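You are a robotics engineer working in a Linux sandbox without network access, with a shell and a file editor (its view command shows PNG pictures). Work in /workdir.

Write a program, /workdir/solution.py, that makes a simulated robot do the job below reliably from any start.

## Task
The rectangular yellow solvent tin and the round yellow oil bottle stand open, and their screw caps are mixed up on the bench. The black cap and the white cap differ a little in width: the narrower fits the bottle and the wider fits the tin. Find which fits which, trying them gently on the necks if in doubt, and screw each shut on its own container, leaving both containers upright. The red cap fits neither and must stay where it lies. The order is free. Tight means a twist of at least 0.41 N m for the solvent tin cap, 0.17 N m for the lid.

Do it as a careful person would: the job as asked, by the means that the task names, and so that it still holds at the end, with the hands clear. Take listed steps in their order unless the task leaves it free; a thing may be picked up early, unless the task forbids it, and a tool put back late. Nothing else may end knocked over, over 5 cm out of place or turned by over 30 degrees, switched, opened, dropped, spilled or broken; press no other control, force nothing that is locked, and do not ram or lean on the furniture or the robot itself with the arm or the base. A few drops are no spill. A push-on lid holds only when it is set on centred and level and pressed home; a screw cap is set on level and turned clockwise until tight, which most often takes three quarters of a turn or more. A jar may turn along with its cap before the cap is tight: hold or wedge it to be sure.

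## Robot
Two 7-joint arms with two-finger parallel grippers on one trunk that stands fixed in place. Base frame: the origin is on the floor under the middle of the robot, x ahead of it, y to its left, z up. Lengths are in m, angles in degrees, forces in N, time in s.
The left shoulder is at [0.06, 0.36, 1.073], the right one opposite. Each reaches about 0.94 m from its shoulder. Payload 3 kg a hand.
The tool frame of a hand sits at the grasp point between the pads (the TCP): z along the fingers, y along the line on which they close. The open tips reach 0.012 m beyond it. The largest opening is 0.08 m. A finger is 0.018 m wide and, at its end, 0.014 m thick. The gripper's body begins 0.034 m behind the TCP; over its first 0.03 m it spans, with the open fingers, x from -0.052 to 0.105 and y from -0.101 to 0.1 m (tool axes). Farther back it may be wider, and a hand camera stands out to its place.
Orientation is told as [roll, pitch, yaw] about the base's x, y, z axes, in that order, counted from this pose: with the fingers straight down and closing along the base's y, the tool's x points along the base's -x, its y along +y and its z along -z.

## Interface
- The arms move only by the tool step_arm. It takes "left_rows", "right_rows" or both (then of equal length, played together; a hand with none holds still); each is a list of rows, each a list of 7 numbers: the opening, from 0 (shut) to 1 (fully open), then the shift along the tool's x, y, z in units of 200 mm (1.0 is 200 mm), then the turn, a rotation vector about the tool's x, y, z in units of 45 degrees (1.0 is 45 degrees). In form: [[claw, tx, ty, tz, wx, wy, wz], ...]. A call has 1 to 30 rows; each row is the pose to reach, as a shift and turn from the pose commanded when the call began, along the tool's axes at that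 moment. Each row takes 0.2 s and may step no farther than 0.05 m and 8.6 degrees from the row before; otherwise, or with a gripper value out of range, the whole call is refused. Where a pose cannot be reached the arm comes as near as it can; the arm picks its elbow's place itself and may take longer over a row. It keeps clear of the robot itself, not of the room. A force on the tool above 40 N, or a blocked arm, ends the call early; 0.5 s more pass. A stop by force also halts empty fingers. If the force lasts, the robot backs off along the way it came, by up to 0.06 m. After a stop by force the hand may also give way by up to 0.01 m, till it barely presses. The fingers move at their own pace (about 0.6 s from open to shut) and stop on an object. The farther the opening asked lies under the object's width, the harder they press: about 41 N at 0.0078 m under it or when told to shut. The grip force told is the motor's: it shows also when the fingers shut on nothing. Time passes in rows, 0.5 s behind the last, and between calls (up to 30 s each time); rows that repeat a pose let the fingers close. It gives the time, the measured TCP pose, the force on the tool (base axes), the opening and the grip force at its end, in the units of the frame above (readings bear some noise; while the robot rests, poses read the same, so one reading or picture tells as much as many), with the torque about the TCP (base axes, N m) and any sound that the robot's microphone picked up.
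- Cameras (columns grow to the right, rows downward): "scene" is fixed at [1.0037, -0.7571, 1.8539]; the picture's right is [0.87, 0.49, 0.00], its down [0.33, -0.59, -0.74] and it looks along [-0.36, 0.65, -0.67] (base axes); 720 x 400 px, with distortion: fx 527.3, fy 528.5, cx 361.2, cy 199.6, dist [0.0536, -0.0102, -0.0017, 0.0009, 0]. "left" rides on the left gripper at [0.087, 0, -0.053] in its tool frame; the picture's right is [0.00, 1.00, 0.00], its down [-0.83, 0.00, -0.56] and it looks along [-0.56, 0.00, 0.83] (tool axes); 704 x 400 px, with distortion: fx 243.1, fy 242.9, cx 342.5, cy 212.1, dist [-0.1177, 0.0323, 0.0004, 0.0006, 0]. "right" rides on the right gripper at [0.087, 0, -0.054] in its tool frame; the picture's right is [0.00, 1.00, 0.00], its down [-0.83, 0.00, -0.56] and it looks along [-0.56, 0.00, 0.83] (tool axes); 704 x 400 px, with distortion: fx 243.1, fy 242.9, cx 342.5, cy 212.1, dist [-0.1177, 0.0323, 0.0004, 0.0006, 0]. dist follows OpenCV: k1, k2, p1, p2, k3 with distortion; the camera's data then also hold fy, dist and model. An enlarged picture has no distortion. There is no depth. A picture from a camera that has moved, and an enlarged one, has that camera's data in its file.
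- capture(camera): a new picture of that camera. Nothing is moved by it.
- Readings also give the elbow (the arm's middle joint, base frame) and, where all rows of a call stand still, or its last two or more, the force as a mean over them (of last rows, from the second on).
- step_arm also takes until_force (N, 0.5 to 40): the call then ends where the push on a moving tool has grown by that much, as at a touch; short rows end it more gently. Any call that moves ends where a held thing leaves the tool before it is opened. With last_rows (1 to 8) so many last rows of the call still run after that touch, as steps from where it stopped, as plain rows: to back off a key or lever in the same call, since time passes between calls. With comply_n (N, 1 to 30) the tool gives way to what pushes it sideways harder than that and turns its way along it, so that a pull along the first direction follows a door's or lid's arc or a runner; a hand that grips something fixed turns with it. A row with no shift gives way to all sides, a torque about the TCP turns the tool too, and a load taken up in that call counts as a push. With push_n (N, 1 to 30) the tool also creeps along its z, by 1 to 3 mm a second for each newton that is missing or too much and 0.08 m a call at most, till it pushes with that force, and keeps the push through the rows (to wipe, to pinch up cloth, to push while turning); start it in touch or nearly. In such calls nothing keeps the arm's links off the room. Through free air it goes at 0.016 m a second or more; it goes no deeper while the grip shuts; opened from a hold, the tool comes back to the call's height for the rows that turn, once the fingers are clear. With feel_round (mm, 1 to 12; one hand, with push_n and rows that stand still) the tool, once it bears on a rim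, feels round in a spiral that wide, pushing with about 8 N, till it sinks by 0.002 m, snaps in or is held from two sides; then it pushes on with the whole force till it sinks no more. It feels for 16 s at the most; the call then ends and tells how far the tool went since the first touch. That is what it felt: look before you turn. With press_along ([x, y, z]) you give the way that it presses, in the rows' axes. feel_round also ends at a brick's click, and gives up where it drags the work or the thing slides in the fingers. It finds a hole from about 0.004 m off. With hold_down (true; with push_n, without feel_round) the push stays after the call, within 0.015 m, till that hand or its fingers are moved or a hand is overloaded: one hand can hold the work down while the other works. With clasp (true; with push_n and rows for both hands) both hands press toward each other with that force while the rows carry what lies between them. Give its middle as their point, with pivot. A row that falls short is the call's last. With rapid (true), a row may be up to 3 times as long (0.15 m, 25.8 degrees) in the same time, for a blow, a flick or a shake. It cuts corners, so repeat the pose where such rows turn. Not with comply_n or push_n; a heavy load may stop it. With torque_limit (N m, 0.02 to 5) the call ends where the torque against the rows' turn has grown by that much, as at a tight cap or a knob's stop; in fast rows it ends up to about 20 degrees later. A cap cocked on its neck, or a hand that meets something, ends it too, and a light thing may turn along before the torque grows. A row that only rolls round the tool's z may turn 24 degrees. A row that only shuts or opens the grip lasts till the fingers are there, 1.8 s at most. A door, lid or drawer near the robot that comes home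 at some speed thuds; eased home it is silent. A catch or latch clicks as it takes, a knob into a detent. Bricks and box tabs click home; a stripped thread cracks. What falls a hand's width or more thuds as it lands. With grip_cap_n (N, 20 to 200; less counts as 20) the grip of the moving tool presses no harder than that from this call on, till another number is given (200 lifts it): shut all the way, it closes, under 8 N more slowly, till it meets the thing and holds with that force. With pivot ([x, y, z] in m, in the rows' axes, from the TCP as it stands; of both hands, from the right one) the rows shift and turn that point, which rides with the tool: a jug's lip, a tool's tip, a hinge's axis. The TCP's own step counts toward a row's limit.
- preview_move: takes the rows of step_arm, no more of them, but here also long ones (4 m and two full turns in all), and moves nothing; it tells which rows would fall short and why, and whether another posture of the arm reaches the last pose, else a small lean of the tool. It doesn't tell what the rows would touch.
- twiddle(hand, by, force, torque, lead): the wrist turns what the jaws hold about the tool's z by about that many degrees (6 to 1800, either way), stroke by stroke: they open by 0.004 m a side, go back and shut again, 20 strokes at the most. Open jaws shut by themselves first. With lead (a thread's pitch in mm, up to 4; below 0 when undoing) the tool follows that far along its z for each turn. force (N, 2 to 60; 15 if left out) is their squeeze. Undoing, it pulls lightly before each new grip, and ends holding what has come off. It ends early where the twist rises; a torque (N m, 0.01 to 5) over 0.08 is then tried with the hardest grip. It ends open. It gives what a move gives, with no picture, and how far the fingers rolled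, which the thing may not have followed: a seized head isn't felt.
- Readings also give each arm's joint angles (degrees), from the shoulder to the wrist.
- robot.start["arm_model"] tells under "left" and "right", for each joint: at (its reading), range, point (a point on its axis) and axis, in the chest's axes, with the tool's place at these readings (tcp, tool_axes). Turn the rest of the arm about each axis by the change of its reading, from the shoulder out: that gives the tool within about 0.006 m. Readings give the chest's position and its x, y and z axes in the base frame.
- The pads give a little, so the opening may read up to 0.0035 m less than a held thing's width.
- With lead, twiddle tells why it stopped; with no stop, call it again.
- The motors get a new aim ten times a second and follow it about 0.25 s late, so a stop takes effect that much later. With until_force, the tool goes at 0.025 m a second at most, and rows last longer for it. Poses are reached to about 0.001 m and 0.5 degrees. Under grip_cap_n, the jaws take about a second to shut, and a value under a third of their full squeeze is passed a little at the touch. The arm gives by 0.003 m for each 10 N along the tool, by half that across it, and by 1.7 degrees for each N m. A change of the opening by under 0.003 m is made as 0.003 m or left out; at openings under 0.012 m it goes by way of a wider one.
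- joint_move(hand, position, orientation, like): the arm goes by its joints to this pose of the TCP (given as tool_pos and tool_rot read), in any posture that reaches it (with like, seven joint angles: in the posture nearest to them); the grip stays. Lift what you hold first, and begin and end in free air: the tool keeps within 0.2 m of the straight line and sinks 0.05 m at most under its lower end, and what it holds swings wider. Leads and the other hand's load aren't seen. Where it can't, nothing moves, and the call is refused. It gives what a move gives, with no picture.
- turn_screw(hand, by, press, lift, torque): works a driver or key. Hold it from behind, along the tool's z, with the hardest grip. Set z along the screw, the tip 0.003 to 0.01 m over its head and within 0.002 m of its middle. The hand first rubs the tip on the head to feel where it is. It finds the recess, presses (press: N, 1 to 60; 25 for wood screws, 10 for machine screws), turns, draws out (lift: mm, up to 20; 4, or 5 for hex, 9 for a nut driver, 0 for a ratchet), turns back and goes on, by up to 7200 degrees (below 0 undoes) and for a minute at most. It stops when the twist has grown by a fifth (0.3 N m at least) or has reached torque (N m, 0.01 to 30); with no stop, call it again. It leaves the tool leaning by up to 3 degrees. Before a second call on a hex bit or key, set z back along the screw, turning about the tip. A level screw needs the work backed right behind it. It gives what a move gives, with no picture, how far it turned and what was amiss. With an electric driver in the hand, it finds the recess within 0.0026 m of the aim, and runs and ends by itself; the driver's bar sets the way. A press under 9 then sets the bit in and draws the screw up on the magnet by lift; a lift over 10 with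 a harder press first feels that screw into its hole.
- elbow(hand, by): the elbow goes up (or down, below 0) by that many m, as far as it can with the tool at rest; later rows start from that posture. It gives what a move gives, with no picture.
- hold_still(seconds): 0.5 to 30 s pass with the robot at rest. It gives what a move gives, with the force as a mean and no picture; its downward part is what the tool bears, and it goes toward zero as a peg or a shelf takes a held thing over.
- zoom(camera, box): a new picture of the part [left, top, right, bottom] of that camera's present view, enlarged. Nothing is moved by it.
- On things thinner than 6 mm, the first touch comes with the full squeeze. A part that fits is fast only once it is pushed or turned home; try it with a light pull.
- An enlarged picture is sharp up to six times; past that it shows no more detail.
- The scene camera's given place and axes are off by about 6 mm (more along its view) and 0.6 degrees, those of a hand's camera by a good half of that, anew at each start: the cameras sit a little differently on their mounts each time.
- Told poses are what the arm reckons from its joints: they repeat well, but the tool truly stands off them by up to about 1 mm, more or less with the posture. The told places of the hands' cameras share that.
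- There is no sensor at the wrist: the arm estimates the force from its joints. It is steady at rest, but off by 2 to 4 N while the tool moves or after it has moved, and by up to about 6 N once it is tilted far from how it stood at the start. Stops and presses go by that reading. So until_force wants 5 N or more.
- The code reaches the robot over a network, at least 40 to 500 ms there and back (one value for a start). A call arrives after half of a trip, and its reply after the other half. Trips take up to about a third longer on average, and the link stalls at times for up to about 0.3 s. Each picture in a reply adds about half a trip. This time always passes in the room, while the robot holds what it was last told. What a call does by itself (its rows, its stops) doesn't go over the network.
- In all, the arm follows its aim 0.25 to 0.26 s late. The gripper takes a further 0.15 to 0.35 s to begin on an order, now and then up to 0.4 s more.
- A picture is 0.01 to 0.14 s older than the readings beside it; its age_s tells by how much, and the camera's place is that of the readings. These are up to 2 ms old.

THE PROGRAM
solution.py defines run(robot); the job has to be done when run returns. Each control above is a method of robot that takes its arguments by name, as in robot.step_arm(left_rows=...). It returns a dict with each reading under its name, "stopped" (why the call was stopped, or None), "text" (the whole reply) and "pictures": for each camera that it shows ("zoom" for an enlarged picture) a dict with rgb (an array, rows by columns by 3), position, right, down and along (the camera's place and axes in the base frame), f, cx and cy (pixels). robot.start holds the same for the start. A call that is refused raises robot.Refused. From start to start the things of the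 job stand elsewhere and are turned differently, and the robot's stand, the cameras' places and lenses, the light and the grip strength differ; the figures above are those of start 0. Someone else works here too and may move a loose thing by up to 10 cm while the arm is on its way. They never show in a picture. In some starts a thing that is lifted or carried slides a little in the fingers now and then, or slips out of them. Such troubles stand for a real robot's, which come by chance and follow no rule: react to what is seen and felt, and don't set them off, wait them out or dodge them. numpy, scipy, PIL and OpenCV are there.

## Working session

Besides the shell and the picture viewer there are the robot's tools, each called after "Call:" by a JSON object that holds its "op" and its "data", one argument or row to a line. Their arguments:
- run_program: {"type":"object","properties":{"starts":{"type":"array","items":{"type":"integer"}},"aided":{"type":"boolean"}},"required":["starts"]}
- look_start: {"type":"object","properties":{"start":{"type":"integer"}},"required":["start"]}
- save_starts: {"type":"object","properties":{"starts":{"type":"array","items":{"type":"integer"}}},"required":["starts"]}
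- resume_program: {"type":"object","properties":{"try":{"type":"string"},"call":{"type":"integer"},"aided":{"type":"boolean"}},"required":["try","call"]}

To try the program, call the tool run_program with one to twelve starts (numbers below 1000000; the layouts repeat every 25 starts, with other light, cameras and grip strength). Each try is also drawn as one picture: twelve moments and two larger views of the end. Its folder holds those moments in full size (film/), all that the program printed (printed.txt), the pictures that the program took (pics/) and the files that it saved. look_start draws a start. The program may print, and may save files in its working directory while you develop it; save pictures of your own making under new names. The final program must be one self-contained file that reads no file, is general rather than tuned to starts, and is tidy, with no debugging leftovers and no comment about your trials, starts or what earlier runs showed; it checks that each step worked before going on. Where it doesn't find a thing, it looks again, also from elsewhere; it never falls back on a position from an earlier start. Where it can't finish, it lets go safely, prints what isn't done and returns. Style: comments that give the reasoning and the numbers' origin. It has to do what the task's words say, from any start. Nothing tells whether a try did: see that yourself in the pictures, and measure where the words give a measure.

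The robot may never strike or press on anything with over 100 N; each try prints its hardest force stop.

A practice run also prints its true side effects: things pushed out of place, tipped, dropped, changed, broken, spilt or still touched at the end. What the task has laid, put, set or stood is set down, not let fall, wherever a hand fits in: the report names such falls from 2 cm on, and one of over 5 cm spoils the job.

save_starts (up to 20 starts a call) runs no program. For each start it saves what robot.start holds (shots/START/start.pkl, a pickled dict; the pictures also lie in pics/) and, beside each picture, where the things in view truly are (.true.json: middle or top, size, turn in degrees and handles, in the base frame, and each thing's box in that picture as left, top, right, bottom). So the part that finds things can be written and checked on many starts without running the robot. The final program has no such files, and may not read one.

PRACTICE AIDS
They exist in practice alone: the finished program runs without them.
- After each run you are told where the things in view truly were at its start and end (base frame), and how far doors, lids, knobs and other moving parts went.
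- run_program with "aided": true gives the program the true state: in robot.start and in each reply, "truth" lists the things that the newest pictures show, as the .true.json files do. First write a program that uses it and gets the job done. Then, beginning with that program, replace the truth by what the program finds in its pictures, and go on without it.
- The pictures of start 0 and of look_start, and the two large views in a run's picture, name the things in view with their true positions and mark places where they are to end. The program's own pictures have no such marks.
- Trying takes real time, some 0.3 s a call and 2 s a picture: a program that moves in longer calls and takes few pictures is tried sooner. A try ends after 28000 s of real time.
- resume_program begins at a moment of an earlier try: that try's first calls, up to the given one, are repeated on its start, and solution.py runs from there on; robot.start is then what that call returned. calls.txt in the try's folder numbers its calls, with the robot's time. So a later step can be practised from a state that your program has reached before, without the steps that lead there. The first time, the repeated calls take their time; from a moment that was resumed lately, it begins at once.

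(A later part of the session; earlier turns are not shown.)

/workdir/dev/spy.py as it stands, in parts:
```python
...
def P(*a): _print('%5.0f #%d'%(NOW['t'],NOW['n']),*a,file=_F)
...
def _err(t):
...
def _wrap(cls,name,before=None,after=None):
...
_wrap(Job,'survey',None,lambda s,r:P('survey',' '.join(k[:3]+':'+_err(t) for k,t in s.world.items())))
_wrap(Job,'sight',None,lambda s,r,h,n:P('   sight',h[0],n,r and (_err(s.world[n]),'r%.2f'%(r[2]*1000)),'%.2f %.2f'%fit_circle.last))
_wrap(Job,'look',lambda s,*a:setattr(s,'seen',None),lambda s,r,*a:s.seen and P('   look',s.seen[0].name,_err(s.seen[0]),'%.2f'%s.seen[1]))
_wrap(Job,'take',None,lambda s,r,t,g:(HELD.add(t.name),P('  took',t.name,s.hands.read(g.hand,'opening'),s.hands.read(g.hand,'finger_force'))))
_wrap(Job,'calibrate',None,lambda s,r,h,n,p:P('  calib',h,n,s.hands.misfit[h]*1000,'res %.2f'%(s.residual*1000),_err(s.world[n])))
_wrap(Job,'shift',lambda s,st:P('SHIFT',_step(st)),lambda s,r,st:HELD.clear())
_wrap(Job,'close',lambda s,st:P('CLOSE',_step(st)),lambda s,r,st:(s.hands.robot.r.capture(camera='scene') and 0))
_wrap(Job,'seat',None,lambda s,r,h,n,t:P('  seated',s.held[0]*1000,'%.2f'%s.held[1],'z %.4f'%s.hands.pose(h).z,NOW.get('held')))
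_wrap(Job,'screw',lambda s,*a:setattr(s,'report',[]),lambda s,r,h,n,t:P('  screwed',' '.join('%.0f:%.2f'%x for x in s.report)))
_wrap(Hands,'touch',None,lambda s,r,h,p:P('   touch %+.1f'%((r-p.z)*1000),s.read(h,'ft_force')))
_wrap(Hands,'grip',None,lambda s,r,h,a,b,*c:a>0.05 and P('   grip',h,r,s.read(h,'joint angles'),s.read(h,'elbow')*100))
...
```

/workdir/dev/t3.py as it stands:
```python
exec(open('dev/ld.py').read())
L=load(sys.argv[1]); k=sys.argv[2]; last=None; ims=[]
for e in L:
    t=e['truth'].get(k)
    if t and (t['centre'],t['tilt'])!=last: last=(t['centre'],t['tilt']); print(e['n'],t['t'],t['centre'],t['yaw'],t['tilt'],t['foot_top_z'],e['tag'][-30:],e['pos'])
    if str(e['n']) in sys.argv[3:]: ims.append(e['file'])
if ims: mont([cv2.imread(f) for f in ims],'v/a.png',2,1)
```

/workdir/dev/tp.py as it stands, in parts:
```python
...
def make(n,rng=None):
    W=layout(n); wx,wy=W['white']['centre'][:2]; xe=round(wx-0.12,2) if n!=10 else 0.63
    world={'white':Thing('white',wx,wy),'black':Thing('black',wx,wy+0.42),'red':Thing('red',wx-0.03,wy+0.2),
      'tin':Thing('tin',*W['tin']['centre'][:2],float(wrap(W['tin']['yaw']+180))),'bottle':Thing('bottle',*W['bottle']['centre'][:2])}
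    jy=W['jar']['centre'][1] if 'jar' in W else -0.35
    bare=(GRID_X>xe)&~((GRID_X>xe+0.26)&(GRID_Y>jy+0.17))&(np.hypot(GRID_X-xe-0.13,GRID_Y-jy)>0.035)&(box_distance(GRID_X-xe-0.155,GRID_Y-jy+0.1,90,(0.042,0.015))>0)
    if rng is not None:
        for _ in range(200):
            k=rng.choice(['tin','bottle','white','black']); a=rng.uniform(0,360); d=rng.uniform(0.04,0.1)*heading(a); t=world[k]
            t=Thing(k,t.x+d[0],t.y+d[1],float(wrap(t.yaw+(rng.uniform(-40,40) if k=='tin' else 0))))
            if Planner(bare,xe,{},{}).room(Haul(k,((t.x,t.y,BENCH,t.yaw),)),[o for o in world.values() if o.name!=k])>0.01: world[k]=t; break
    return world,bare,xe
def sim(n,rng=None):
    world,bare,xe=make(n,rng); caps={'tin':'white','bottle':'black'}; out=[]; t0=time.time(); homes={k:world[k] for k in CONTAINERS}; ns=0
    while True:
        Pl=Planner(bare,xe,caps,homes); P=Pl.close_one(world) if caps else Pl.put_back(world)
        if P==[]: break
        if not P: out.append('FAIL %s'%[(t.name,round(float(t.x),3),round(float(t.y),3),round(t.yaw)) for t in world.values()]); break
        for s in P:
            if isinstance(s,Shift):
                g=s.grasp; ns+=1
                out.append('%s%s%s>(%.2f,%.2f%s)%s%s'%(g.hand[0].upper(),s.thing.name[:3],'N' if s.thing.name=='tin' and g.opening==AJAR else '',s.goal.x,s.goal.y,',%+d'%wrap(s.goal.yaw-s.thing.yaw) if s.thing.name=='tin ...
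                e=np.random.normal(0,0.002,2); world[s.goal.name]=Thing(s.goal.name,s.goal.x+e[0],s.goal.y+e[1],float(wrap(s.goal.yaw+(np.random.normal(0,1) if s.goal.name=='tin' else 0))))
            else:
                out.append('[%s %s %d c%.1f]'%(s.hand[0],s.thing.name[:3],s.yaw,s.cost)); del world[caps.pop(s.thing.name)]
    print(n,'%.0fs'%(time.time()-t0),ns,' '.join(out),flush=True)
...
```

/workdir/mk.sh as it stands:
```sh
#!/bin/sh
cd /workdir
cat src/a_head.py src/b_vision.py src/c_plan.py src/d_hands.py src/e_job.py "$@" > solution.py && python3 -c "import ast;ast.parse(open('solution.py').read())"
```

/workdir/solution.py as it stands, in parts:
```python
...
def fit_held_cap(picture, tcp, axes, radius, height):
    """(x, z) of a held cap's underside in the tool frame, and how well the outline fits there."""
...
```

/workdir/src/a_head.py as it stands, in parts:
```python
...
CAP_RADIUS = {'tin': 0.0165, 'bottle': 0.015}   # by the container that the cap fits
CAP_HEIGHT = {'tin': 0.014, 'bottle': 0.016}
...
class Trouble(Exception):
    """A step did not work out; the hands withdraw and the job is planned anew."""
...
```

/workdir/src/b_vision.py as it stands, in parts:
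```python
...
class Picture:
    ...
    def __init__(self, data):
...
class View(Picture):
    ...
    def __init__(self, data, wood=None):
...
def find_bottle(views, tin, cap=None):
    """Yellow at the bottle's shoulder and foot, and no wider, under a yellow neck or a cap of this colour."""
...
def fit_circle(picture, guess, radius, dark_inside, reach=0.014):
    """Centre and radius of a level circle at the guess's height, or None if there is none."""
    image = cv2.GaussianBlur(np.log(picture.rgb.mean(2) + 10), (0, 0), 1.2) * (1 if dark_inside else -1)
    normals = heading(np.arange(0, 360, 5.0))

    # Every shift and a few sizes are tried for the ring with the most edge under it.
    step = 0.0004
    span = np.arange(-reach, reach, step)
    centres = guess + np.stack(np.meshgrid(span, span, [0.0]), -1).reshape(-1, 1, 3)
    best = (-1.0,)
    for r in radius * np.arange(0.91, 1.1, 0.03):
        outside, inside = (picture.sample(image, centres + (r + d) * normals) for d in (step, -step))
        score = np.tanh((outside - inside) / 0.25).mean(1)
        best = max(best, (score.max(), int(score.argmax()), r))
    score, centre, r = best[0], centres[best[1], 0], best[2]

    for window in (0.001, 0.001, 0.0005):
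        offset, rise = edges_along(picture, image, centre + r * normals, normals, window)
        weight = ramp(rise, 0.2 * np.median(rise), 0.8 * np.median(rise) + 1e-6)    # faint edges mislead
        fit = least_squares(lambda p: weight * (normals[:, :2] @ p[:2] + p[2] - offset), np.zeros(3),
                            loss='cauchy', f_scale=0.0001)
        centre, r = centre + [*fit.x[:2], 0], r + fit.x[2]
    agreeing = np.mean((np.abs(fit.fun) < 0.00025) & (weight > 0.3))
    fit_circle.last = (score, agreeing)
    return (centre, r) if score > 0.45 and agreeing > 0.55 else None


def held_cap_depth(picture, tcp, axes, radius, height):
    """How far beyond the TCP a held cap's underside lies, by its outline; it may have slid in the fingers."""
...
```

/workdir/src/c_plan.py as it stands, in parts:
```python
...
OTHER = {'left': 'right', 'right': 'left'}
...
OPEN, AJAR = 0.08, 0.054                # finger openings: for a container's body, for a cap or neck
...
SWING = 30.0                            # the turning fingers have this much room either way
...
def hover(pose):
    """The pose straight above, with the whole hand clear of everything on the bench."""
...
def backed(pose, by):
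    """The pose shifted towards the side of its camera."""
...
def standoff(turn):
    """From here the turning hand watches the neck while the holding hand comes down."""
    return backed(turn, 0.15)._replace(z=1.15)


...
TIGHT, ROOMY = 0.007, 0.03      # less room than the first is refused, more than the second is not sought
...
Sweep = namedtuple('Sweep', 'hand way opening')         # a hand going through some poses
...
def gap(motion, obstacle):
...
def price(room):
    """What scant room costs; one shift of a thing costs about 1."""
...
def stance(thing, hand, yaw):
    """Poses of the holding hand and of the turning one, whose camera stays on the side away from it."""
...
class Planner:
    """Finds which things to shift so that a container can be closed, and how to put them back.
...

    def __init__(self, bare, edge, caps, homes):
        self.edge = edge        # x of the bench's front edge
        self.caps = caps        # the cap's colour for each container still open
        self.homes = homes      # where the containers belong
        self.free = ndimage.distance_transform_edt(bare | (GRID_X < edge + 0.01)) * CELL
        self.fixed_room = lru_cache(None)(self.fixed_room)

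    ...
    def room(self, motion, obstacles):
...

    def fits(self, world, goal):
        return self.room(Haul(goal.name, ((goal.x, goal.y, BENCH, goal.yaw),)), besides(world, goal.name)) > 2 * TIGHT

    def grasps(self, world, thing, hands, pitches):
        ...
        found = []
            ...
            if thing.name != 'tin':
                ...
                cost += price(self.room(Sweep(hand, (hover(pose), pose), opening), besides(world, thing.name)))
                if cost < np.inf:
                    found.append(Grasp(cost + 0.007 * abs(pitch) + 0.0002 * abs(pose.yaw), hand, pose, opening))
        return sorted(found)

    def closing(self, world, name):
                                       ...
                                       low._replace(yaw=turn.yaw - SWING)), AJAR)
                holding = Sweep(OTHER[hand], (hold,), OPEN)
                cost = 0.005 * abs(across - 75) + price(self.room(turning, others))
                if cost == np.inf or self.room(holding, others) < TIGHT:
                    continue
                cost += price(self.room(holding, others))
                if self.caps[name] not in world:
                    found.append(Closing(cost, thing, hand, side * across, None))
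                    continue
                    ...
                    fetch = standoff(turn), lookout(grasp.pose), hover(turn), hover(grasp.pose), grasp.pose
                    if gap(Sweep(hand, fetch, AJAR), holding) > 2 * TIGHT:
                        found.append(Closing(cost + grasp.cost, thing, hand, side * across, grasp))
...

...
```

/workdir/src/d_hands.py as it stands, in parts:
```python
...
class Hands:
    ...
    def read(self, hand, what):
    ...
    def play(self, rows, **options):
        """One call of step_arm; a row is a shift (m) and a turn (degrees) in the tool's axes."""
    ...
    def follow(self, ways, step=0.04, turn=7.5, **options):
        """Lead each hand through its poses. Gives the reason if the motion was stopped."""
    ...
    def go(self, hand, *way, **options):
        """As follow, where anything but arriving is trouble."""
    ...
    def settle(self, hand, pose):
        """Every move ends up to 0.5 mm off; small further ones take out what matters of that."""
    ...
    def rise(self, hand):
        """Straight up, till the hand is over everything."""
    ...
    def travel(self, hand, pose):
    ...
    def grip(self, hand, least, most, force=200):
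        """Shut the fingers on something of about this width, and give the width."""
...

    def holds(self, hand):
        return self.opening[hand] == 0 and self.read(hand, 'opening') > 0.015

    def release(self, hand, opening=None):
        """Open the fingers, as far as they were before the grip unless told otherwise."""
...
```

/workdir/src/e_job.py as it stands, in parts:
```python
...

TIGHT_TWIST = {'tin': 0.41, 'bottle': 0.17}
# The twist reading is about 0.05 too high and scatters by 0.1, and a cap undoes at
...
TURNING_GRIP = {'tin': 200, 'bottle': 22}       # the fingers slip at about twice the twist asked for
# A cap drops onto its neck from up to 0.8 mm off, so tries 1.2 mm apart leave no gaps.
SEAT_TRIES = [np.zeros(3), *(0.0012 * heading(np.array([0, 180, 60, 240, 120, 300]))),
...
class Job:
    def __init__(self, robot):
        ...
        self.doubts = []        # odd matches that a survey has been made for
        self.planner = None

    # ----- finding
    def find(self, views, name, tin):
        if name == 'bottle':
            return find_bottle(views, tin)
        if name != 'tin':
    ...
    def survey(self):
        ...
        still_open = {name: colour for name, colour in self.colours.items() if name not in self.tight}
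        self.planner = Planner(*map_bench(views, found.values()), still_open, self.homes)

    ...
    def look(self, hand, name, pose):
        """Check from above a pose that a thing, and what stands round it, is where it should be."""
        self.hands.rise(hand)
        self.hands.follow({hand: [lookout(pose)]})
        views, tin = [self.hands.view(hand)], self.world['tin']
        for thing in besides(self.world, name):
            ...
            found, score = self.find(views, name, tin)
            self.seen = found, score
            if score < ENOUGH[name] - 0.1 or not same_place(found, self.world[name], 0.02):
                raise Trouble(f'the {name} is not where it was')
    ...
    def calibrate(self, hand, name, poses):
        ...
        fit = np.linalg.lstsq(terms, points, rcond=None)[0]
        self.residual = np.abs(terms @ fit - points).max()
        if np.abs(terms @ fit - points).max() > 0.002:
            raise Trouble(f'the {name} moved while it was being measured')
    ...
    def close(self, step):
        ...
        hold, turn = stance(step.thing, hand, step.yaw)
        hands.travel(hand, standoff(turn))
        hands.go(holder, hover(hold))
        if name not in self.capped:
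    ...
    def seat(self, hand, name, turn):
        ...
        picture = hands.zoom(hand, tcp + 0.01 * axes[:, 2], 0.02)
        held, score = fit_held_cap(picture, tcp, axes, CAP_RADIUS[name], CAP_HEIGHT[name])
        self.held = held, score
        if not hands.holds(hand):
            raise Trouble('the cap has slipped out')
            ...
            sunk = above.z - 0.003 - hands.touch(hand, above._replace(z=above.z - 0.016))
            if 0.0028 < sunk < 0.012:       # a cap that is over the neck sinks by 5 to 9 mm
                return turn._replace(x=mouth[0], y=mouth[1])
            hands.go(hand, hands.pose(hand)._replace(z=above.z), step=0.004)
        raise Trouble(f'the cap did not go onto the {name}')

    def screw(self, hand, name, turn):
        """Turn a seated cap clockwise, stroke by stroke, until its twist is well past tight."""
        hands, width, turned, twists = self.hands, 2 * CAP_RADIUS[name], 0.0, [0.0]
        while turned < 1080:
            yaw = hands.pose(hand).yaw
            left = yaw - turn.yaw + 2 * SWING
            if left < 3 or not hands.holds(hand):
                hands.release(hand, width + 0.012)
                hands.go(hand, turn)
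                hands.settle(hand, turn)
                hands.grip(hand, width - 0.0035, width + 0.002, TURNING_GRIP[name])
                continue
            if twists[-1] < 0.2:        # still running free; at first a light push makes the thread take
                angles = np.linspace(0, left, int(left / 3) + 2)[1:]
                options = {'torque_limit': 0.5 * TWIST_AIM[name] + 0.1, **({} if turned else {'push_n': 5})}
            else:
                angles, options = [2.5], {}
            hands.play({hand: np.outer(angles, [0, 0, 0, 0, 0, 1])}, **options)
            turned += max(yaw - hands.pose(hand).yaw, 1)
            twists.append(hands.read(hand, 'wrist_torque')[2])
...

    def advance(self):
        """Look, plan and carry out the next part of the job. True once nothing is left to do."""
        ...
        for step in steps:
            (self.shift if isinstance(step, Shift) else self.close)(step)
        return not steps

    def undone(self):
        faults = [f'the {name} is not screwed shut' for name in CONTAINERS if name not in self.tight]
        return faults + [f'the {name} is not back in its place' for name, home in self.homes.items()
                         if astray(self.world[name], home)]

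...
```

```bash
cd /workdir; sed -n 12,52p runs/014_start4/printed.txt | cut -c1-200; python3 dev/t3.py runs/014_start4 black | head; sed -n 94,98p runs/014_start4/calls.txt;  sed -n 80,84p runs/014_start7/calls.txt; python3 dev/t3.py runs/014_start7 black | head
```

```text
the black cap is 29.6 mm wide and goes on the bottle, the white cap is 32.4 mm wide and goes on the tin
   63 #34 survey tin:-0.3,0.3,-1° bot:1.4,-1.8 whi:1.1,-1.0 bla:0.8,1.0 red:0.0,-2.1
   63 #34 PLAN 1s Lbot>(0.73,-0.00)p20 [l bot 75 c0.4]
   63 #34 SHIFT Lbot>(0.73,-0.00)p20
   68 #37    sight l bottle ('0.2,0.4', 'r10.69') 0.97 1.00
   80 #43   took bottle 0.0235 31.3
   88 #47    touch +3.5 [-2.2  1.4  4.7]
   94 #52    sight l bottle ('-0.1,0.2', 'r10.69') 0.97 1.00
  100 #53 CLOSE [l bot 75 c0.4]
Starting over: the black seems to have been moved
  130 #66 survey tin:-0.3,0.3,-1° bot:-0.1,0.2 whi:1.1,-1.0 bla:0.8,1.0 red:-0.4,-0.8
  130 #66 PLAN 0s [l bot 75 c0.5]
  130 #66 CLOSE [l bot 75 c0.5]
  138 #70    sight l bottle ('0.3,-0.5', 'r10.72') 0.95 0.90
  145 #73    sight l bottle ('-0.4,-0.4', 'r10.68') 0.97 1.00
  148 #75    sight l bottle ('-0.3,-0.1', 'r10.68') 0.98 1.00
  151 #77    sight l bottle ('0.1,-0.2', 'r10.70') 0.97 1.00
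  151 #77   calib left bottle [ 0.9 -2.3 -4.8] res 0.09 -0.1,-0.4
  158 #81    sight l bottle ('-0.1,-0.8', 'r10.67') 0.97 0.99
  171 #83    grip right 0.0609 [   4.7   38.6   19.4   95.3   89.7   42.8 -129.6] [ 31.5 -31.1 127.1]
  174 #86    sight l black ('0.7,0.6', 'r14.72') 0.92 1.00
  185 #89    sight l black ('-0.1,-0.0', 'r14.59') 0.67 0.72
  194 #95   took black 0.0289 31.1
  197 #96 !STOP stopped in row 9 (left hand): the held thing left the tool; the commanded pose is now the measured one
  197 #96 !TEXT heard: thud
  201 #99    sight l bottle ('1.2,0.3', 'r10.71') 0.98 0.88
Starting over: the cap has slipped out
  232 #114 survey tin:-0.3,0.3,-1° bot:1.2,0.3 whi:1.1,-1.0 bla:0.5,-1.3 red:0.0,-0.1
  232 #114 PLAN 0s [l bot 75 c0.5]
  232 #114 CLOSE [l bot 75 c0.5]
  240 #118    sight l bottle ('0.8,0.0', 'r10.69') 0.94 0.83
  248 #121    sight l bottle ('0.7,0.2', 'r10.67') 0.97 1.00
  251 #123    sight l bottle ('0.5,0.1', 'r10.67') 0.98 1.00
  254 #125    sight l bottle ('0.6,0.1', 'r10.66') 0.96 1.00
  254 #125   calib left bottle [ 0.8 -2.3 -4.8] res 0.14 0.6,0.2
  261 #129    sight l bottle ('0.6,-0.1', 'r10.67') 0.97 0.99
  273 #131    grip right 0.0609 [   4.5   39.    19.8   95.1   89.7   42.8 -129.8] [ 31.6 -31.2 127. ]
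  277 #134    sight l black ('0.6,0.9', 'r14.74') 0.94 1.00
  287 #137    sight l black ('-0.3,0.2', 'r14.58') 0.72 0.74
  294 #141   took black 0.0289 30.5
  302 #145    sight l bottle ('0.4,0.6', 'r10.72') 0.97 0.85
2 1.9 [0.7, 0.249, 0.868] -90.0 0 [0.86, 0.876] /survey [0.6392, 0.421, 1.2709]
99 201.4 [0.702, 0.235, 0.868] -34.0 0 [0.86, 0.876] :left:bottle/sight:left:bottle [0.7303, -0.0001, 1.0642]
145 301.6 [0.732, -0.001, 1.057] -109.0 0 [1.049, 1.065] :left:bottle/sight:left:bottle [0.7314, -0.0004, 1.0634]
197 405.3 [0.732, 0.0, 1.004] -10.0 0 [0.996, 1.012] /survey [0.6408, 0.4207, 1.2693]
94 192.3 s step_arm
95 194.3 s step_arm
96 197.1 s step_arm
97 200.0 s step_arm
98 201.4 s step_arm
80 143.4 s step_arm
81 145.9 s step_arm
82 146.9 s step_arm
83 148.9 s step_arm
84 151.5 s step_arm
2 1.8 [0.75, 0.29, 0.868] -90.0 0 [0.86, 0.876] /survey [0.6404, 0.4203, 1.2693]
90 153.3 [0.864, 0.317, 0.875] 139.0 90 [0.854, 0.896] /survey [0.6401, 0.4195, 1.2695]
```

```bash
cd /workdir; python3 - <<'EOF'
def sub(p,a,b,n=1):
    s=open(p).read(); assert s.count(a)>=1,(p,a); s=s.replace(a,b) if n==0 else s.replace(a,b,n); open(p,'w').write(s)
def cut(p,a,b,new):
    s=open(p).read(); i=s.index(a); j=s.index(b,i); open(p,'w').write(s[:i]+new+s[j:])
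B,C,D,E='src/b_vision.py','src/c_plan.py','src/d_hands.py','src/e_job.py'
sub(B,"    fit_circle.last = (score, agreeing)\n","")
sub(C,"    return backed(turn, 0.15)._replace(z=1.15)","    return backed(turn._replace(z=1.15, yaw=np.copysign(90, turn.yaw)), 0.15)")
sub(C,'''                holding = Sweep(OTHER[hand], (hold,), OPEN)
                cost = 0.005 * abs(across - 75) + price(self.room(turning, others))
                if cost == np.inf or self.room(holding, others) < TIGHT:
                    continue
                cost += price(self.room(holding, others))
''','''                cost = 0.005 * abs(across - 75) + price(self.room(turning, others))
                if cost < np.inf:
                    cost += price(self.room(Sweep(OTHER[hand], (hover(hold), hold), OPEN), others))
                if cost == np.inf or self.shunned(hand, turn):
                    continue
''')
sub(C,"gap(Sweep(hand, fetch, AJAR), holding)","gap(Sweep(hand, fetch, AJAR), Sweep(OTHER[hand], (hold,), OPEN))")
sub(C,"def __init__(self, bare, edge, caps, homes):","def __init__(self, bare, edge, caps, homes, failures):")
sub(C,"        self.free = ndimage","        self.failures = failures    # (hand, pose) of steps that went wrong\n        self.free = ndimage")
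sub(C,"    def fits(self, world, goal):",'''    def shunned(self, hand, pose):
        """What has gone wrong twice is not tried in the same way again."""
        return sum(hand == who and np.all(np.abs(np.subtract(pose, where)) < [0.015, 0.015, 0.015, 10, 5])
                   for who, where in self.failures) > 1

    def fits(self, world, goal):''')
sub(C,"                if cost < np.inf:\n                    found.append(Grasp","                if cost < np.inf and not self.shunned(hand, pose):\n                    found.append(Grasp")
sub(D,"    def holds(self, hand):",'''    def twist(self, hand):
        """The twist between a turning hand and the one that holds against it; both feel it."""
        holder = OTHER[hand]
        lever = self.read(holder, 'tool_pos') - self.read(hand, 'tool_pos')
        held = self.read(holder, 'wrist_torque') + np.cross(lever, self.read(holder, 'ft_force'))
        return (self.read(hand, 'wrist_torque')[2] - held[2]) / 2

    def roll(self, hand, angle, **options):
        """Turn the hand clockwise about its own axis."""
        angles = np.linspace(0, angle, int(np.ceil(abs(angle) / 5)) + 1)[1:]
        self.play({hand: np.outer(angles, [0, 0, 0, 0, 0, 1])}, **options)

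    def holds(self, hand):''')
cut(E,"TIGHT_TWIST =","# A cap drops",'''# Tight is 0.41 and 0.17. Past that the twist climbs for some 15 degrees more to the thread's end,
# and there the fingers slip, at 0.5 to 0.9 on the tin and 0.4 to 0.5 on the bottle, so they strip
# nothing. The aims are for the mean over 40 degrees, well above the reading's drift of 0.1.
TWIST_AIM = {'tin': 0.44, 'bottle': 0.28}
TURNING_GRIP = {'tin': 200, 'bottle': 25}
''')
sub(E,"        self.planner = None\n","        self.failures = []\n        self.planner = None\n")
sub(E,"return find_bottle(views, tin)","return find_bottle(views, tin, self.colours[name] if name in self.capped else None)")
sub(E,"still_open, self.homes)","still_open, self.homes, self.failures)")
sub(E,"            self.seen = found, score\n","")
sub(E,"        self.residual = np.abs(terms @ fit - points).max()\n","")
sub(E,"        hands.travel(hand, standoff(turn))\n","        hands.rise(hand)\n        hands.follow({hand: [standoff(turn)]})\n")
sub(E,'''        held, score = fit_held_cap(picture, tcp, axes, CAP_RADIUS[name], CAP_HEIGHT[name])
        self.held = held, score
''','''        held = [0, 0, held_cap_depth(picture, tcp, axes, CAP_RADIUS[name], CAP_HEIGHT[name])]
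''')
sub(E,'''sinks by 5 to 9 mm
''','''sinks by 5 to 9 mm
                hands.roll(hand, 2 * SWING, push_n=5)       # a light push makes the thread take
''')
cut(E,"    def screw(","    def advance(",'''    def screw(self, hand, name, turn):
        """Turn a started cap clockwise, stroke by stroke, until its twist is well past tight."""
        hands, width, twists = self.hands, 2 * CAP_RADIUS[name], []
        for _ in range(12):
            hands.release(hand, width + 0.012)
            hands.go(hand, turn)
            hands.settle(hand, turn)
            hands.grip(hand, width - 0.0035, width + 0.002, TURNING_GRIP[name])
            slack = hands.twist(hand)
            for _ in range(6):
                hands.roll(hand, SWING / 3)
                twists.append(hands.twist(hand) - slack)
                if not (hands.holds(hand) and hands.holds(OTHER[hand])):
                    raise Trouble(f'lost hold of the {name}')
                if sum(twists[-4:]) / 4 > TWIST_AIM[name]:
                    return twists
        raise Trouble(f'the cap on the {name} does not get tight')

''')
sub(E,'''            (self.shift if isinstance(step, Shift) else self.close)(step)
''','''            try:
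                (self.shift if isinstance(step, Shift) else self.close)(step)
            except (Trouble, self.hands.robot.Refused):
                self.failures.append(step.grasp[1:3] if isinstance(step, Shift)
                                     else (step.hand, stance(step.thing, step.hand, step.yaw)[1]))
                raise
''')
S='dev/spy.py'
sub(S,",'%.2f %.2f'%fit_circle.last))","))")
cut(S,"_wrap(Job,'look'","_wrap(Job,'take'","_wrap(Job,'look')\n_wrap(Job,'find',None,lambda s,r,v,n,t:len(v)==1 and NOW['tag'].split('/')[-2].endswith(n) and P('   look',n,_err(r[0]),'%.2f'%r[1]))\n_hcd=held_cap_depth\ndef held_cap_depth(*a): NOW['depth']=_hcd(*a); return NOW['depth']\n")
sub(S,"'res %.2f'%(s.residual*1000),","")
sub(S,"s.held[0]*1000,'%.2f'%s.held[1],","'%.1f'%(NOW['depth']*1000),")
cut(S,"_wrap(Job,'screw'","_wrap(Hands,'touch'","_wrap(Job,'screw',None,lambda s,r,h,n,t:P('  screwed',len(r)*10+60,' '.join('%.0f'%(x*100) for x in r)))\n")
sub('dev/tp.py',"Planner(bare,xe,{},{})","Planner(bare,xe,{},{},[])")
sub('dev/tp.py',"caps,homes);","caps,homes,[]);")
EOF
./mk.sh dev/spy.py; (python3 dev/tp.py 0 25 > /tmp/tp0.txt 2>&1 &)
```

```text
(no output)
```

Call:
{"op": "run_program", "data": {
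  "starts": [0,1,2,3,6,8],
  "aided": true
}}

```text
start 0: the program ran to its end; ended at 618 s after 332 calls; force stops 0; side effects: none; picture: runs/017_start0/film.png
truly, at the start (base frame, m): yellow solvent tin middle [0.745, 0.043, 0.951], turned 165.0 degrees; lemon oil bottle middle [0.737, -0.18, 0.934], turned -175.0 degrees; small glass jar middle [0.71, -0.35, 0.895], turned -90.0 degrees; lid middle [0.67, 0.137, 0.871], turned -90.0 degrees; solvent tin cap middle [0.7, -0.063, 0.867], turned -90.0 degrees; spare pickup middle [0.735, -0.45, 0.868], turned -98.0 degrees; lid middle [0.7, 0.357, 0.868], turned -90.0 degrees
truly, at the end (base frame, m): yellow solvent tin middle [0.741, 0.044, 0.951], turned 166.0 degrees; lemon oil bottle middle [0.75, -0.2, 0.934], turned -180.0 degrees; small glass jar middle [0.71, -0.35, 0.895], turned -90.0 degrees; lid middle [0.75, -0.2, 1.003], turned -79.0 degrees; spare pickup middle [0.735, -0.45, 0.868], turned -98.0 degrees
truly, parts that move: second tool chest drawer slides from 0 (shut) to 375 (open) mm: 0 at the start, 0 to 0 on the way, 0 at the end
0 troubles; Both containers are shut tight and in their places.

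start 1: the program ran to its end; ended at 888 s after 566 calls; force stops 0; side effects: lemon oil tipped; lemon oil was pushed out of place; solvent tin was pushed out of place; picture: runs/017_start1/film.png
truly, at the start (base frame, m): yellow solvent tin middle [0.655, 0.149, 0.951], turned -113.0 degrees; lemon oil bottle middle [0.809, -0.229, 0.934], turned 131.0 degrees; solvent tin cap middle [0.7, -0.16, 0.867], turned -90.0 degrees; small glass jar middle [0.71, -0.4, 0.895], turned -90.0 degrees; lid middle [0.67, 0.04, 0.871], turned -90.0 degrees; lid middle [0.7, 0.26, 0.868], turned -90.0 degrees
truly, at the end (base frame, m): yellow solvent tin middle [0.749, 0.002, 0.951], turned -90.0 degrees; lemon oil bottle middle [0.684, 0.188, 0.891], turned -162.0 degrees; small glass jar middle [0.71, -0.4, 0.895], turned -90.0 degrees; lid middle [0.662, 0.254, 0.891], turned 18.0 degrees; spare pickup middle [0.735, -0.5, 0.868], turned -98.0 degrees
truly, parts that move: fourth tool chest drawer slides from 0 (shut) to 375 (open) mm: 0 at the start, 0 to 0 on the way, 0 at the end; soldering station switch turns from -14 (shut) to 14 (open) degrees: -14 at the start, -14 to -14 on the way, -14 at the end
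9 troubles; Not done: the tin is not back in its place; the bottle is not back in its place

start 2: the program ran to its end; ended at 663 s after 322 calls; force stops 0; side effects: none; picture: runs/017_start2/film.png
truly, at the start (base frame, m): yellow solvent tin middle [0.71, 0.245, 0.951], turned -123.0 degrees; lemon oil bottle middle [0.814, -0.085, 0.934], turned -81.0 degrees; lid middle [0.7, 0.371, 0.868], turned -90.0 degrees; solvent tin cap middle [0.7, -0.049, 0.867], turned -90.0 degrees; lid middle [0.67, 0.151, 0.871], turned -90.0 degrees; small glass jar middle [0.71, -0.4, 0.895], turned -90.0 degrees
truly, at the end (base frame, m): yellow solvent tin middle [0.711, 0.245, 0.951], turned -123.0 degrees; lemon oil bottle middle [0.79, -0.1, 0.934], turned -80.0 degrees; solvent tin cap middle [0.726, 0.268, 1.041], turned -61.0 degrees; small glass jar middle [0.71, -0.4, 0.895], turned -90.0 degrees; spare pickup middle [0.735, -0.5, 0.868], turned -98.0 degrees
truly, parts that move: tilt disc screw turns from 0 (shut) to 360 (open) degrees: 0 at the start, 0 to 0 on the way, 0 at the end; tilt disc screw turns from 0 (shut) to 360 (open) degrees: 0 at the start, 0 to 0 on the way, 0 at the end; tilt disc screw turns from 0 (shut) to 360 (open) degrees: 0 at the start, 0 to 0 on the way, 0 at the end; kitchen scale tare button slides from 0 (shut) to 2 (open) mm: -0 at the start, -0 to -0 on the way, -0 at the end
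0 troubles; Both containers are shut tight and in their places.

start 3: the program ran to its end; ended at 595 s after 300 calls; force stops 0; side effects: none; picture: runs/017_start3/film.png
truly, at the start (base frame, m): yellow solvent tin middle [0.784, 0.063, 0.951], turned -106.0 degrees; lemon oil bottle middle [0.622, -0.193, 0.934], turned 43.0 degrees; lid middle [0.7, 0.121, 0.868], turned -90.0 degrees; small glass jar middle [0.71, -0.45, 0.895], turned -90.0 degrees; solvent tin cap middle [0.7, -0.299, 0.867], turned -90.0 degrees; lid middle [0.67, -0.099, 0.871], turned -90.0 degrees; spare pickup middle [0.736, -0.549, 0.868], turned -98.0 degrees
truly, at the end (base frame, m): yellow solvent tin middle [0.783, 0.062, 0.951], turned -107.0 degrees; lemon oil bottle middle [0.62, -0.194, 0.934], turned 43.0 degrees; lid middle [0.62, -0.194, 1.003], turned -75.0 degrees; small glass jar middle [0.71, -0.45, 0.895], turned -90.0 degrees; spare pickup middle [0.736, -0.549, 0.868], turned -98.0 degrees
0 troubles; Both containers are shut tight and in their places.

start 6: the program ran to its end; ended at 663 s after 424 calls; force stops 0; side effects: none; picture: runs/017_start6/film.png
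truly, at the start (base frame, m): yellow solvent tin middle [0.719, 0.023, 0.951], turned 15.0 degrees; lemon oil bottle middle [0.76, -0.253, 0.934], turned -178.0 degrees; lid middle [0.65, 0.214, 0.868], turned -90.0 degrees; lid middle [0.62, -0.006, 0.871], turned -90.0 degrees; small glass jar middle [0.66, -0.35, 0.895], turned -90.0 degrees; solvent tin cap middle [0.65, -0.206, 0.867], turned -90.0 degrees; spare pickup middle [0.685, -0.45, 0.868], turned -98.0 degrees
truly, at the end (base frame, m): yellow solvent tin middle [0.717, 0.023, 0.951], turned 15.0 degrees; lemon oil bottle middle [0.76, -0.255, 0.934], turned -180.0 degrees; small glass jar middle [0.66, -0.35, 0.895], turned -90.0 degrees; lid middle [0.76, -0.255, 1.003], turned -77.0 degrees; spare pickup middle [0.685, -0.45, 0.868], turned -98.0 degrees; spare pickup middle [0.745, -0.541, 0.868], turned -78.0 degrees
truly, parts that move: soldering station switch turns from -14 (shut) to 14 (open) degrees: -14 at the start, -14 to -14 on the way, -14 at the end; heat dial turns from 0 (shut) to 240 (open) degrees: 0 at the start, 0 to 0 on the way, 0 at the end
1 troubles; Both containers are shut tight and in their places.

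start 8: the program ran to its end; ended at 558 s after 296 calls; force stops 0; side effects: none; picture: runs/017_start8/film.png
truly, at the start (base frame, m): yellow solvent tin middle [0.752, 0.467, 0.951], turned 19.0 degrees; lemon oil bottle middle [0.75, 0.111, 0.934], turned -3.0 degrees; lid middle [0.7, 0.351, 0.868], turned -90.0 degrees
truly, at the end (base frame, m): yellow solvent tin middle [0.753, 0.467, 0.951], turned 19.0 degrees; lemon oil bottle middle [0.749, 0.11, 0.934], turned -4.0 degrees; solvent tin cap middle [0.727, 0.458, 1.041], turned -87.0 degrees; small glass jar middle [0.71, -0.4, 0.895], turned -90.0 degrees; spare pickup middle [0.735, -0.5, 0.868], turned -98.0 degrees
truly, parts that move: kitchen scale tare button slides from 0 (shut) to 2 (open) mm: -0 at the start, -0 to -0 on the way, -0 at the end
0 troubles; Both containers are shut tight and in their places.
```

```bash
cd /workdir; grep -v "sight\|calib" runs/017_start1/printed.txt | cut -c1-230 | head -5;  grep -v "sight\|calib" runs/017_start1/spy.txt | cut -c1-250 | head -52; grep -h "screwed\|Starting\|!" runs/017_start[02368]/spy.txt | cut -c1-200; cat /tmp/tp0.txt | cut -c1-250
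```

```text
9 troubles; Not done: the tin is not back in its place; the bottle is not back in its place
    8 #7 survey tin:0.0,-0.3,0° bot:-5.3,-1.3 whi:-2.8,-0.3 bla:-1.7,0.8 red:-3.7,-1.3
   40 #27 >> the black cap is 29.6 mm wide and goes on the bottle, the white cap is 32.5 mm wide and goes on the tin
   50 #34 survey tin:-0.0,-0.5,0° bot:1.1,-0.6 whi:0.8,-0.4 bla:-0.4,-1.0 red:-2.5,-3.8
   50 #34 PLAN 12s Rwhi>(0.63,-0.20) LtinN>(0.73,-0.10,+23)p20 [r tin -90 c0.1]
   50 #34 SHIFT Rwhi>(0.63,-0.20)
   82 #46   took white 0.0322 30.6
   91 #50    touch +3.4 [-0.6 -0.6  3.1]
   98 #56 SHIFT LtinN>(0.73,-0.10,+23)p20
  101 #58    look tin 3.3,-2.3,-1° 0.89
  107 #62   took tin 0.0246 30.9
  121 #67    touch +4.8 [-2.3 -0.7 -2.1]
  124 #71    look tin 4.8,-0.3,0° 0.90
  129 #73 CLOSE [r tin -90 c0.1]
  135 #76    look tin 1.0,2.2,0° 0.93
  160 #89    grip left 0.0612 [   8.7   46.6   20.1   80.6   72.9   52.3 -118.1] [ 33.5  28.9 123.4]
  180 #101   took white 0.0322 31.4
  194 #113    touch +12.3 [ 2.2 -0.1  0.7]
  202 #121    touch +12.3 [ 0.  -1.5  2. ]
  209 #129    touch +12.5 [ 1.9 -1.   0.6]
  217 #137    touch +12.3 [ 1.7 -0.5  1.3]
  224 #145    touch +12.4 [ 2.  -0.5 -0.2]
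  230 #151    touch +12.0 [0.  0.7 0. ]
  237 #159    touch +12.1 [ 1.5 -0.5  1.5]
  245 #167    touch +6.7 [ 0.4 -2.4  0.4]
  248 #168   seated 17.8 z 1.0539 (array([-0.1,  0.1, 10.3]), 0)
  303 #214   screwed 280 2 0 2 -1 -4 -2 2 3 8 6 4 6 1 14 4 11 6 4 18 44 57 66
  330 #228 survey tin:1.6,-1.8,0° bot:1.1,-0.6 bla:-0.4,-1.0 red:-3.1,-1.3
  330 #228 PLAN 1s Rbot>(0.65,0.10)p20H [l bot 75 c0.3]
  330 #228 SHIFT Rbot>(0.65,0.10)p20H
  344 #238   took bottle 0.0236 30.9
  363 #243    touch +5.0 [-0.8 -0.3  0.2]
  371 #249 CLOSE [l bot 75 c0.3]
  405 #267    grip right 0.061 [   9.1   36.4   28.2  100.8  102.1   31.6 -138.8] [ 29.7 -28.3 128.4]
  422 #276   took black 0.0286 30.9
  435 #286    touch +2.6 [-1.6 -0.9  0.1]
  438 #287   seated 20.2 z 1.0171 (array([ 2.1,  0.3, 11.7]), 0)
  495 #335   screwed 290 2 12 4 14 13 17 0 1 3 6 3 3 -1 -2 -3 -2 6 2 5 21 27 34 47
  522 #349 survey tin:1.6,-1.8,0° bot:1.4,0.6 red:-2.5,-3.0
  522 #349 PLAN 0s Rbot>(0.81,-0.23)p20H Rtin>(0.65,0.15,-24)p20H
  522 #349 SHIFT Rbot>(0.81,-0.23)p20H
  526 #351    look bottle -0.5,-2.8 0.92
  538 #358   took bottle 0.0288 30.9
  555 #363    touch +19.5 [-0.5 -0.8  1.2]
  564 #365 !MOVED red [0.67, 0.038, 0.871] -91.0 -> [0.669, 0.04, 0.873] -91.0 tilt 8 since 559.5 [0.4819, 0.4496, 1.2006] [0.6485, 0.0748, 1.0451]
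  566 #366 !MOVED red [0.669, 0.04, 0.873] -91.0 -> [0.669, 0.041, 0.871] -92.0 tilt 0 since 564.5 [0.482, 0.4497, 1.2006] [0.6499, 0.1003, 1.0444]
  569 #368    touch +32.8 [ 0.5 -0.3  0.6]
  569 #368 >> Starting over: something is in the way under the hand
  572 #369 !MOVED red [0.669, 0.041, 0.871] -92.0 -> [0.671, 0.036, 0.871] -92.0 tilt 0 since 569.4 [0.482, 0.4497, 1.2006] [0.6494, 0.1014, 1.0378]
  572 #369 !TEXT heard: thud
  604 #390 survey tin:1.6,-1.8,0° bot:-1.5,-3.0 red:-2.0,-1.3
  604 #390 PLAN 0s Rbot>(0.81,-0.23)p35H LtinN>(0.65,0.15,-24)p20
  604 #390 SHIFT Rbot>(0.81,-0.23)p35H
  244 #144   screwed 310 6 7 3 4 11 3 5 7 7 2 3 9 -11 -8 -5 2 -12 -9 10 15 24 31 18 35 53
  547 #291   screwed 280 -2 -4 -7 1 3 -1 7 7 6 5 2 7 -1 3 6 7 1 6 19 52 71 104
  255 #131   screwed 290 1 -7 -4 5 0 -7 3 4 -7 -3 -2 -4 -4 1 0 -2 0 -1 8 22 28 48 34
  582 #282   screwed 280 9 7 5 4 -0 8 -1 -4 0 -6 -7 -8 -2 -5 5 -10 1 -14 28 51 70 77
  247 #126   screwed 280 -1 3 3 6 3 3 -12 -12 -7 -6 -4 -4 1 -3 2 -3 -2 -6 16 44 65 67
  511 #259   screwed 280 -5 2 1 11 9 11 3 1 -2 -2 -7 -6 6 6 17 14 14 9 14 21 34 53
  322 #223   screwed 280 -3 -9 -10 6 3 -2 -2 -7 2 7 14 14 5 -3 -3 -10 -6 -3 23 43 62 51
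  541 #357   screwed 310 0 4 -0 -3 -1 6 1 7 5 5 8 5 -3 -4 0 4 9 3 11 20 28 25 17 34 40
  606 #389 >> Starting over: the bottle seems to have been moved
  217 #126   screwed 290 -1 6 -0 1 7 4 -7 -6 3 2 -4 2 5 4 -1 -3 1 5 7 28 25 30 35
  474 #257   screwed 280 8 13 9 8 4 0 4 10 2 1 8 -0 1 -1 3 -3 1 5 19 53 67 84
0 11s 5 Rbot>(0.64,-0.12) [l bot 75 c0.0] Rbot>(0.74,-0.20) Lwhi>(0.62,0.15)p-45 Ltin>(0.68,0.03,-90)p20 [l tin 75 c0.0] Ltin>(0.74,0.04,+89)p20
1 3s 4 Ltin>(0.74,-0.05,+38)p20 [r tin -75 c1.4] Rbot>(0.64,-0.12)p20 [l bot 75 c0.5] Ltin>(0.66,0.15,-37)p20 Rbot>(0.81,-0.23)p20
2 21s 5 Rbot>(0.64,-0.12)p20 [l bot 75 c0.2] Rbot>(0.81,-0.09)p20 Ltin>(0.76,0.23,+18) Lwhi>(0.62,0.30)p-45 [l tin 75 c0.0] Ltin>(0.71,0.24,-17)
3 16s 4 Rtin>(0.74,-0.07,+31)p35 [r tin -75 c0.5] Rtin>(0.78,0.06,-32)p35 Rbot>(0.64,-0.03)H [l bot 60 c0.4] Rbot>(0.62,-0.19)H
4 13s 6 Lbot>(0.72,-0.03)p20 [l bot 60 c0.6] Lwhi>(0.62,0.15)p-45 Rbot>(0.78,-0.20) LtinN>(0.76,0.10,-17)p20 [l tin 75 c0.0] LtinN>(0.81,0.09,+17)p20 Rbot>(0.75,-0.02)p20
5 49s 2 LtinN>(0.79,0.45,+0)p20H Lbot>(0.71,-0.00)p-45 [l bot 75 c0.0] FAIL [('white', 0.75, -0.134, 0), ('red', 0.72, 0.066, 0), ('tin', 0.791, 0.449, -117), ('bottle', 0.711, -0.0, 0)]
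6 3s 4 Ltin>(0.69,0.03,-90) [r tin -75 c0.1] Rbot>(0.63,-0.12) [l bot 75 c0.0] Ltin>(0.72,0.02,+89) Rbot>(0.76,-0.25)
7 25s 6 Rbot>(0.71,-0.03) [l bot 75 c0.0] Rwhi>(0.67,-0.25) Rbot>(0.83,-0.10)p20 LtinN>(0.73,-0.12,-44)p-35H [r tin -60 c0.1] LtinN>(0.77,0.43,+43)p45H Rbot>(0.72,-0.05)p20
8 5s 3 [l bot 75 c0.2] Rwhi>(0.62,0.15)p20 Ltin>(0.66,-0.00,+56)H [l tin 75 c0.0] Ltin>(0.75,0.47,-56)H
9 3s 3 [l bot 75 c0.3] Rwhi>(0.66,-0.15)p20 RtinN>(0.72,-0.03,-12)p20 [r tin -90 c1.2] RtinN>(0.78,-0.06,+12)p20
10 33s 6 Ltin>(0.79,0.35,+0)p20 Lbot>(0.77,0.10)p35 [l bot 75 c0.0] Rwhi>(0.67,-0.15) Lbot>(0.79,-0.11)p35 Ltin>(0.73,-0.03,-30)p20H [r tin -60 c0.7] Ltin>(0.69,0.15,+32)p20
11 7s 6 Rbot>(0.70,-0.20) Ltin>(0.66,-0.00,-73) [r tin -75 c0.0] Ltin>(0.78,0.25,+0)p20 Rbot>(0.68,-0.00) [l bot 60 c0.5] Rbot>(0.71,-0.23) Ltin>(0.66,-0.02,+72)
12 6s 4 Ltin>(0.61,0.05,-71) [r tin -75 c0.0] Ltin>(0.68,0.03,+70) Rbot>(0.61,-0.15) [l bot 75 c0.0] Rbot>(0.76,-0.29)
13 9s 4 Ltin>(0.61,0.12,+84) [r tin -75 c0.4] Lbla>(0.61,0.30)p20 Rbot>(0.67,-0.07) [l bot 75 c0.0] Ltin>(0.74,0.22,-84)
14 10s 5 Lbot>(0.66,0.07)p20 [l bot 75 c0.0] Rwhi>(0.62,-0.35) LtinN>(0.72,-0.23,-41)p-45 [r tin -90 c0.8] LtinN>(0.78,0.22,+39)p-45 Lbot>(0.82,0.04)p20
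15 24s 7 Rwhi>(0.70,-0.20)p-20 Ltin>(0.68,-0.00,-49)p20 [r tin -60 c0.1] Rtin>(0.78,-0.20,-29)p20 Rbot>(0.66,-0.03)H [l bot 60 c0.3] Rbot>(0.64,-0.35)H Rtin>(0.78,-0.15,+0) RtinN>(0.79,0.10,+78)p35
16 18s 6 Rwhi>(0.67,-0.30)p-20 Ltin>(0.71,-0.03,+45)H [r tin -75 c0.0] Ltin>(0.83,0.20,+0)p35 Rbot>(0.69,-0.05)p20 [l bot 60 c0.1] LtinN>(0.79,0.18,-46)p20 Rbot>(0.81,-0.20)p20
17 14s 5 Rbot>(0.66,-0.00)p20 [l bot 75 c0.4] Rbot>(0.81,-0.05)p20 Lwhi>(0.62,0.25)p-45 Ltin>(0.76,0.17,-9) [l tin 75 c0.0] Ltin>(0.77,0.12,+9)
18 13s 5 Rbot>(0.64,-0.12) [l bot 75 c0.0] Rbot>(0.74,-0.25) Rwhi>(0.62,0.15)p20 Ltin>(0.74,0.10,-87) [l tin 75 c0.0] Ltin>(0.73,0.43,+87)
19 50s 7 Ltin>(0.69,-0.00,+0) Rbot>(0.59,-0.17) [l bot 75 c0.0] Rbot>(0.73,-0.30) Rwhi>(0.61,-0.25)p-20 Rtin>(0.73,-0.05,+47) [r tin -75 c0.0] Rtin>(0.59,0.04,-45) Rbot>(0.74,-0.24)
20 21s 5 Ltin>(0.78,0.30,+0) Lbot>(0.76,0.07)p20 [l bot 90 c0.3] Rwhi>(0.70,-0.10)p20 Ltin>(0.66,0.07,+12)H [r tin -60 c0.1] Ltin>(0.64,0.33,-12)H
21 23s 6 Ltin>(0.69,0.40,+0) Rbot>(0.61,-0.07) [l bot 75 c0.1] Rbot>(0.73,-0.20)H Ltin>(0.71,-0.03,-46)p20 [r tin -90 c0.5] Ltin>(0.67,0.38,+49)p20 Rbot>(0.71,-0.05)
22 23s 5 Rbot>(0.63,-0.12) [l bot 75 c0.0] Rbot>(0.77,-0.15) Lwhi>(0.61,0.30) Ltin>(0.73,0.25,+1) [l tin 75 c0.0] Ltin>(0.75,0.46,-2)
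23 12s 5 Rwhi>(0.66,-0.30)p-20 Rtin>(0.74,-0.05,+53) [r tin -75 c0.1] Rbla>(0.62,-0.25)p-45 Ltin>(0.78,0.10,+0)p20 [r bot -60 c0.3] LtinN>(0.72,-0.02,-51)p20
24 9s 5 Lbot>(0.71,0.12)p20 [l bot 75 c0.5] Lbot>(0.83,0.10)p20 Lwhi>(0.67,0.30)p20H Ltin>(0.73,0.12,+33) [l tin 75 c0.1] Ltin>(0.78,0.33,-33)
```

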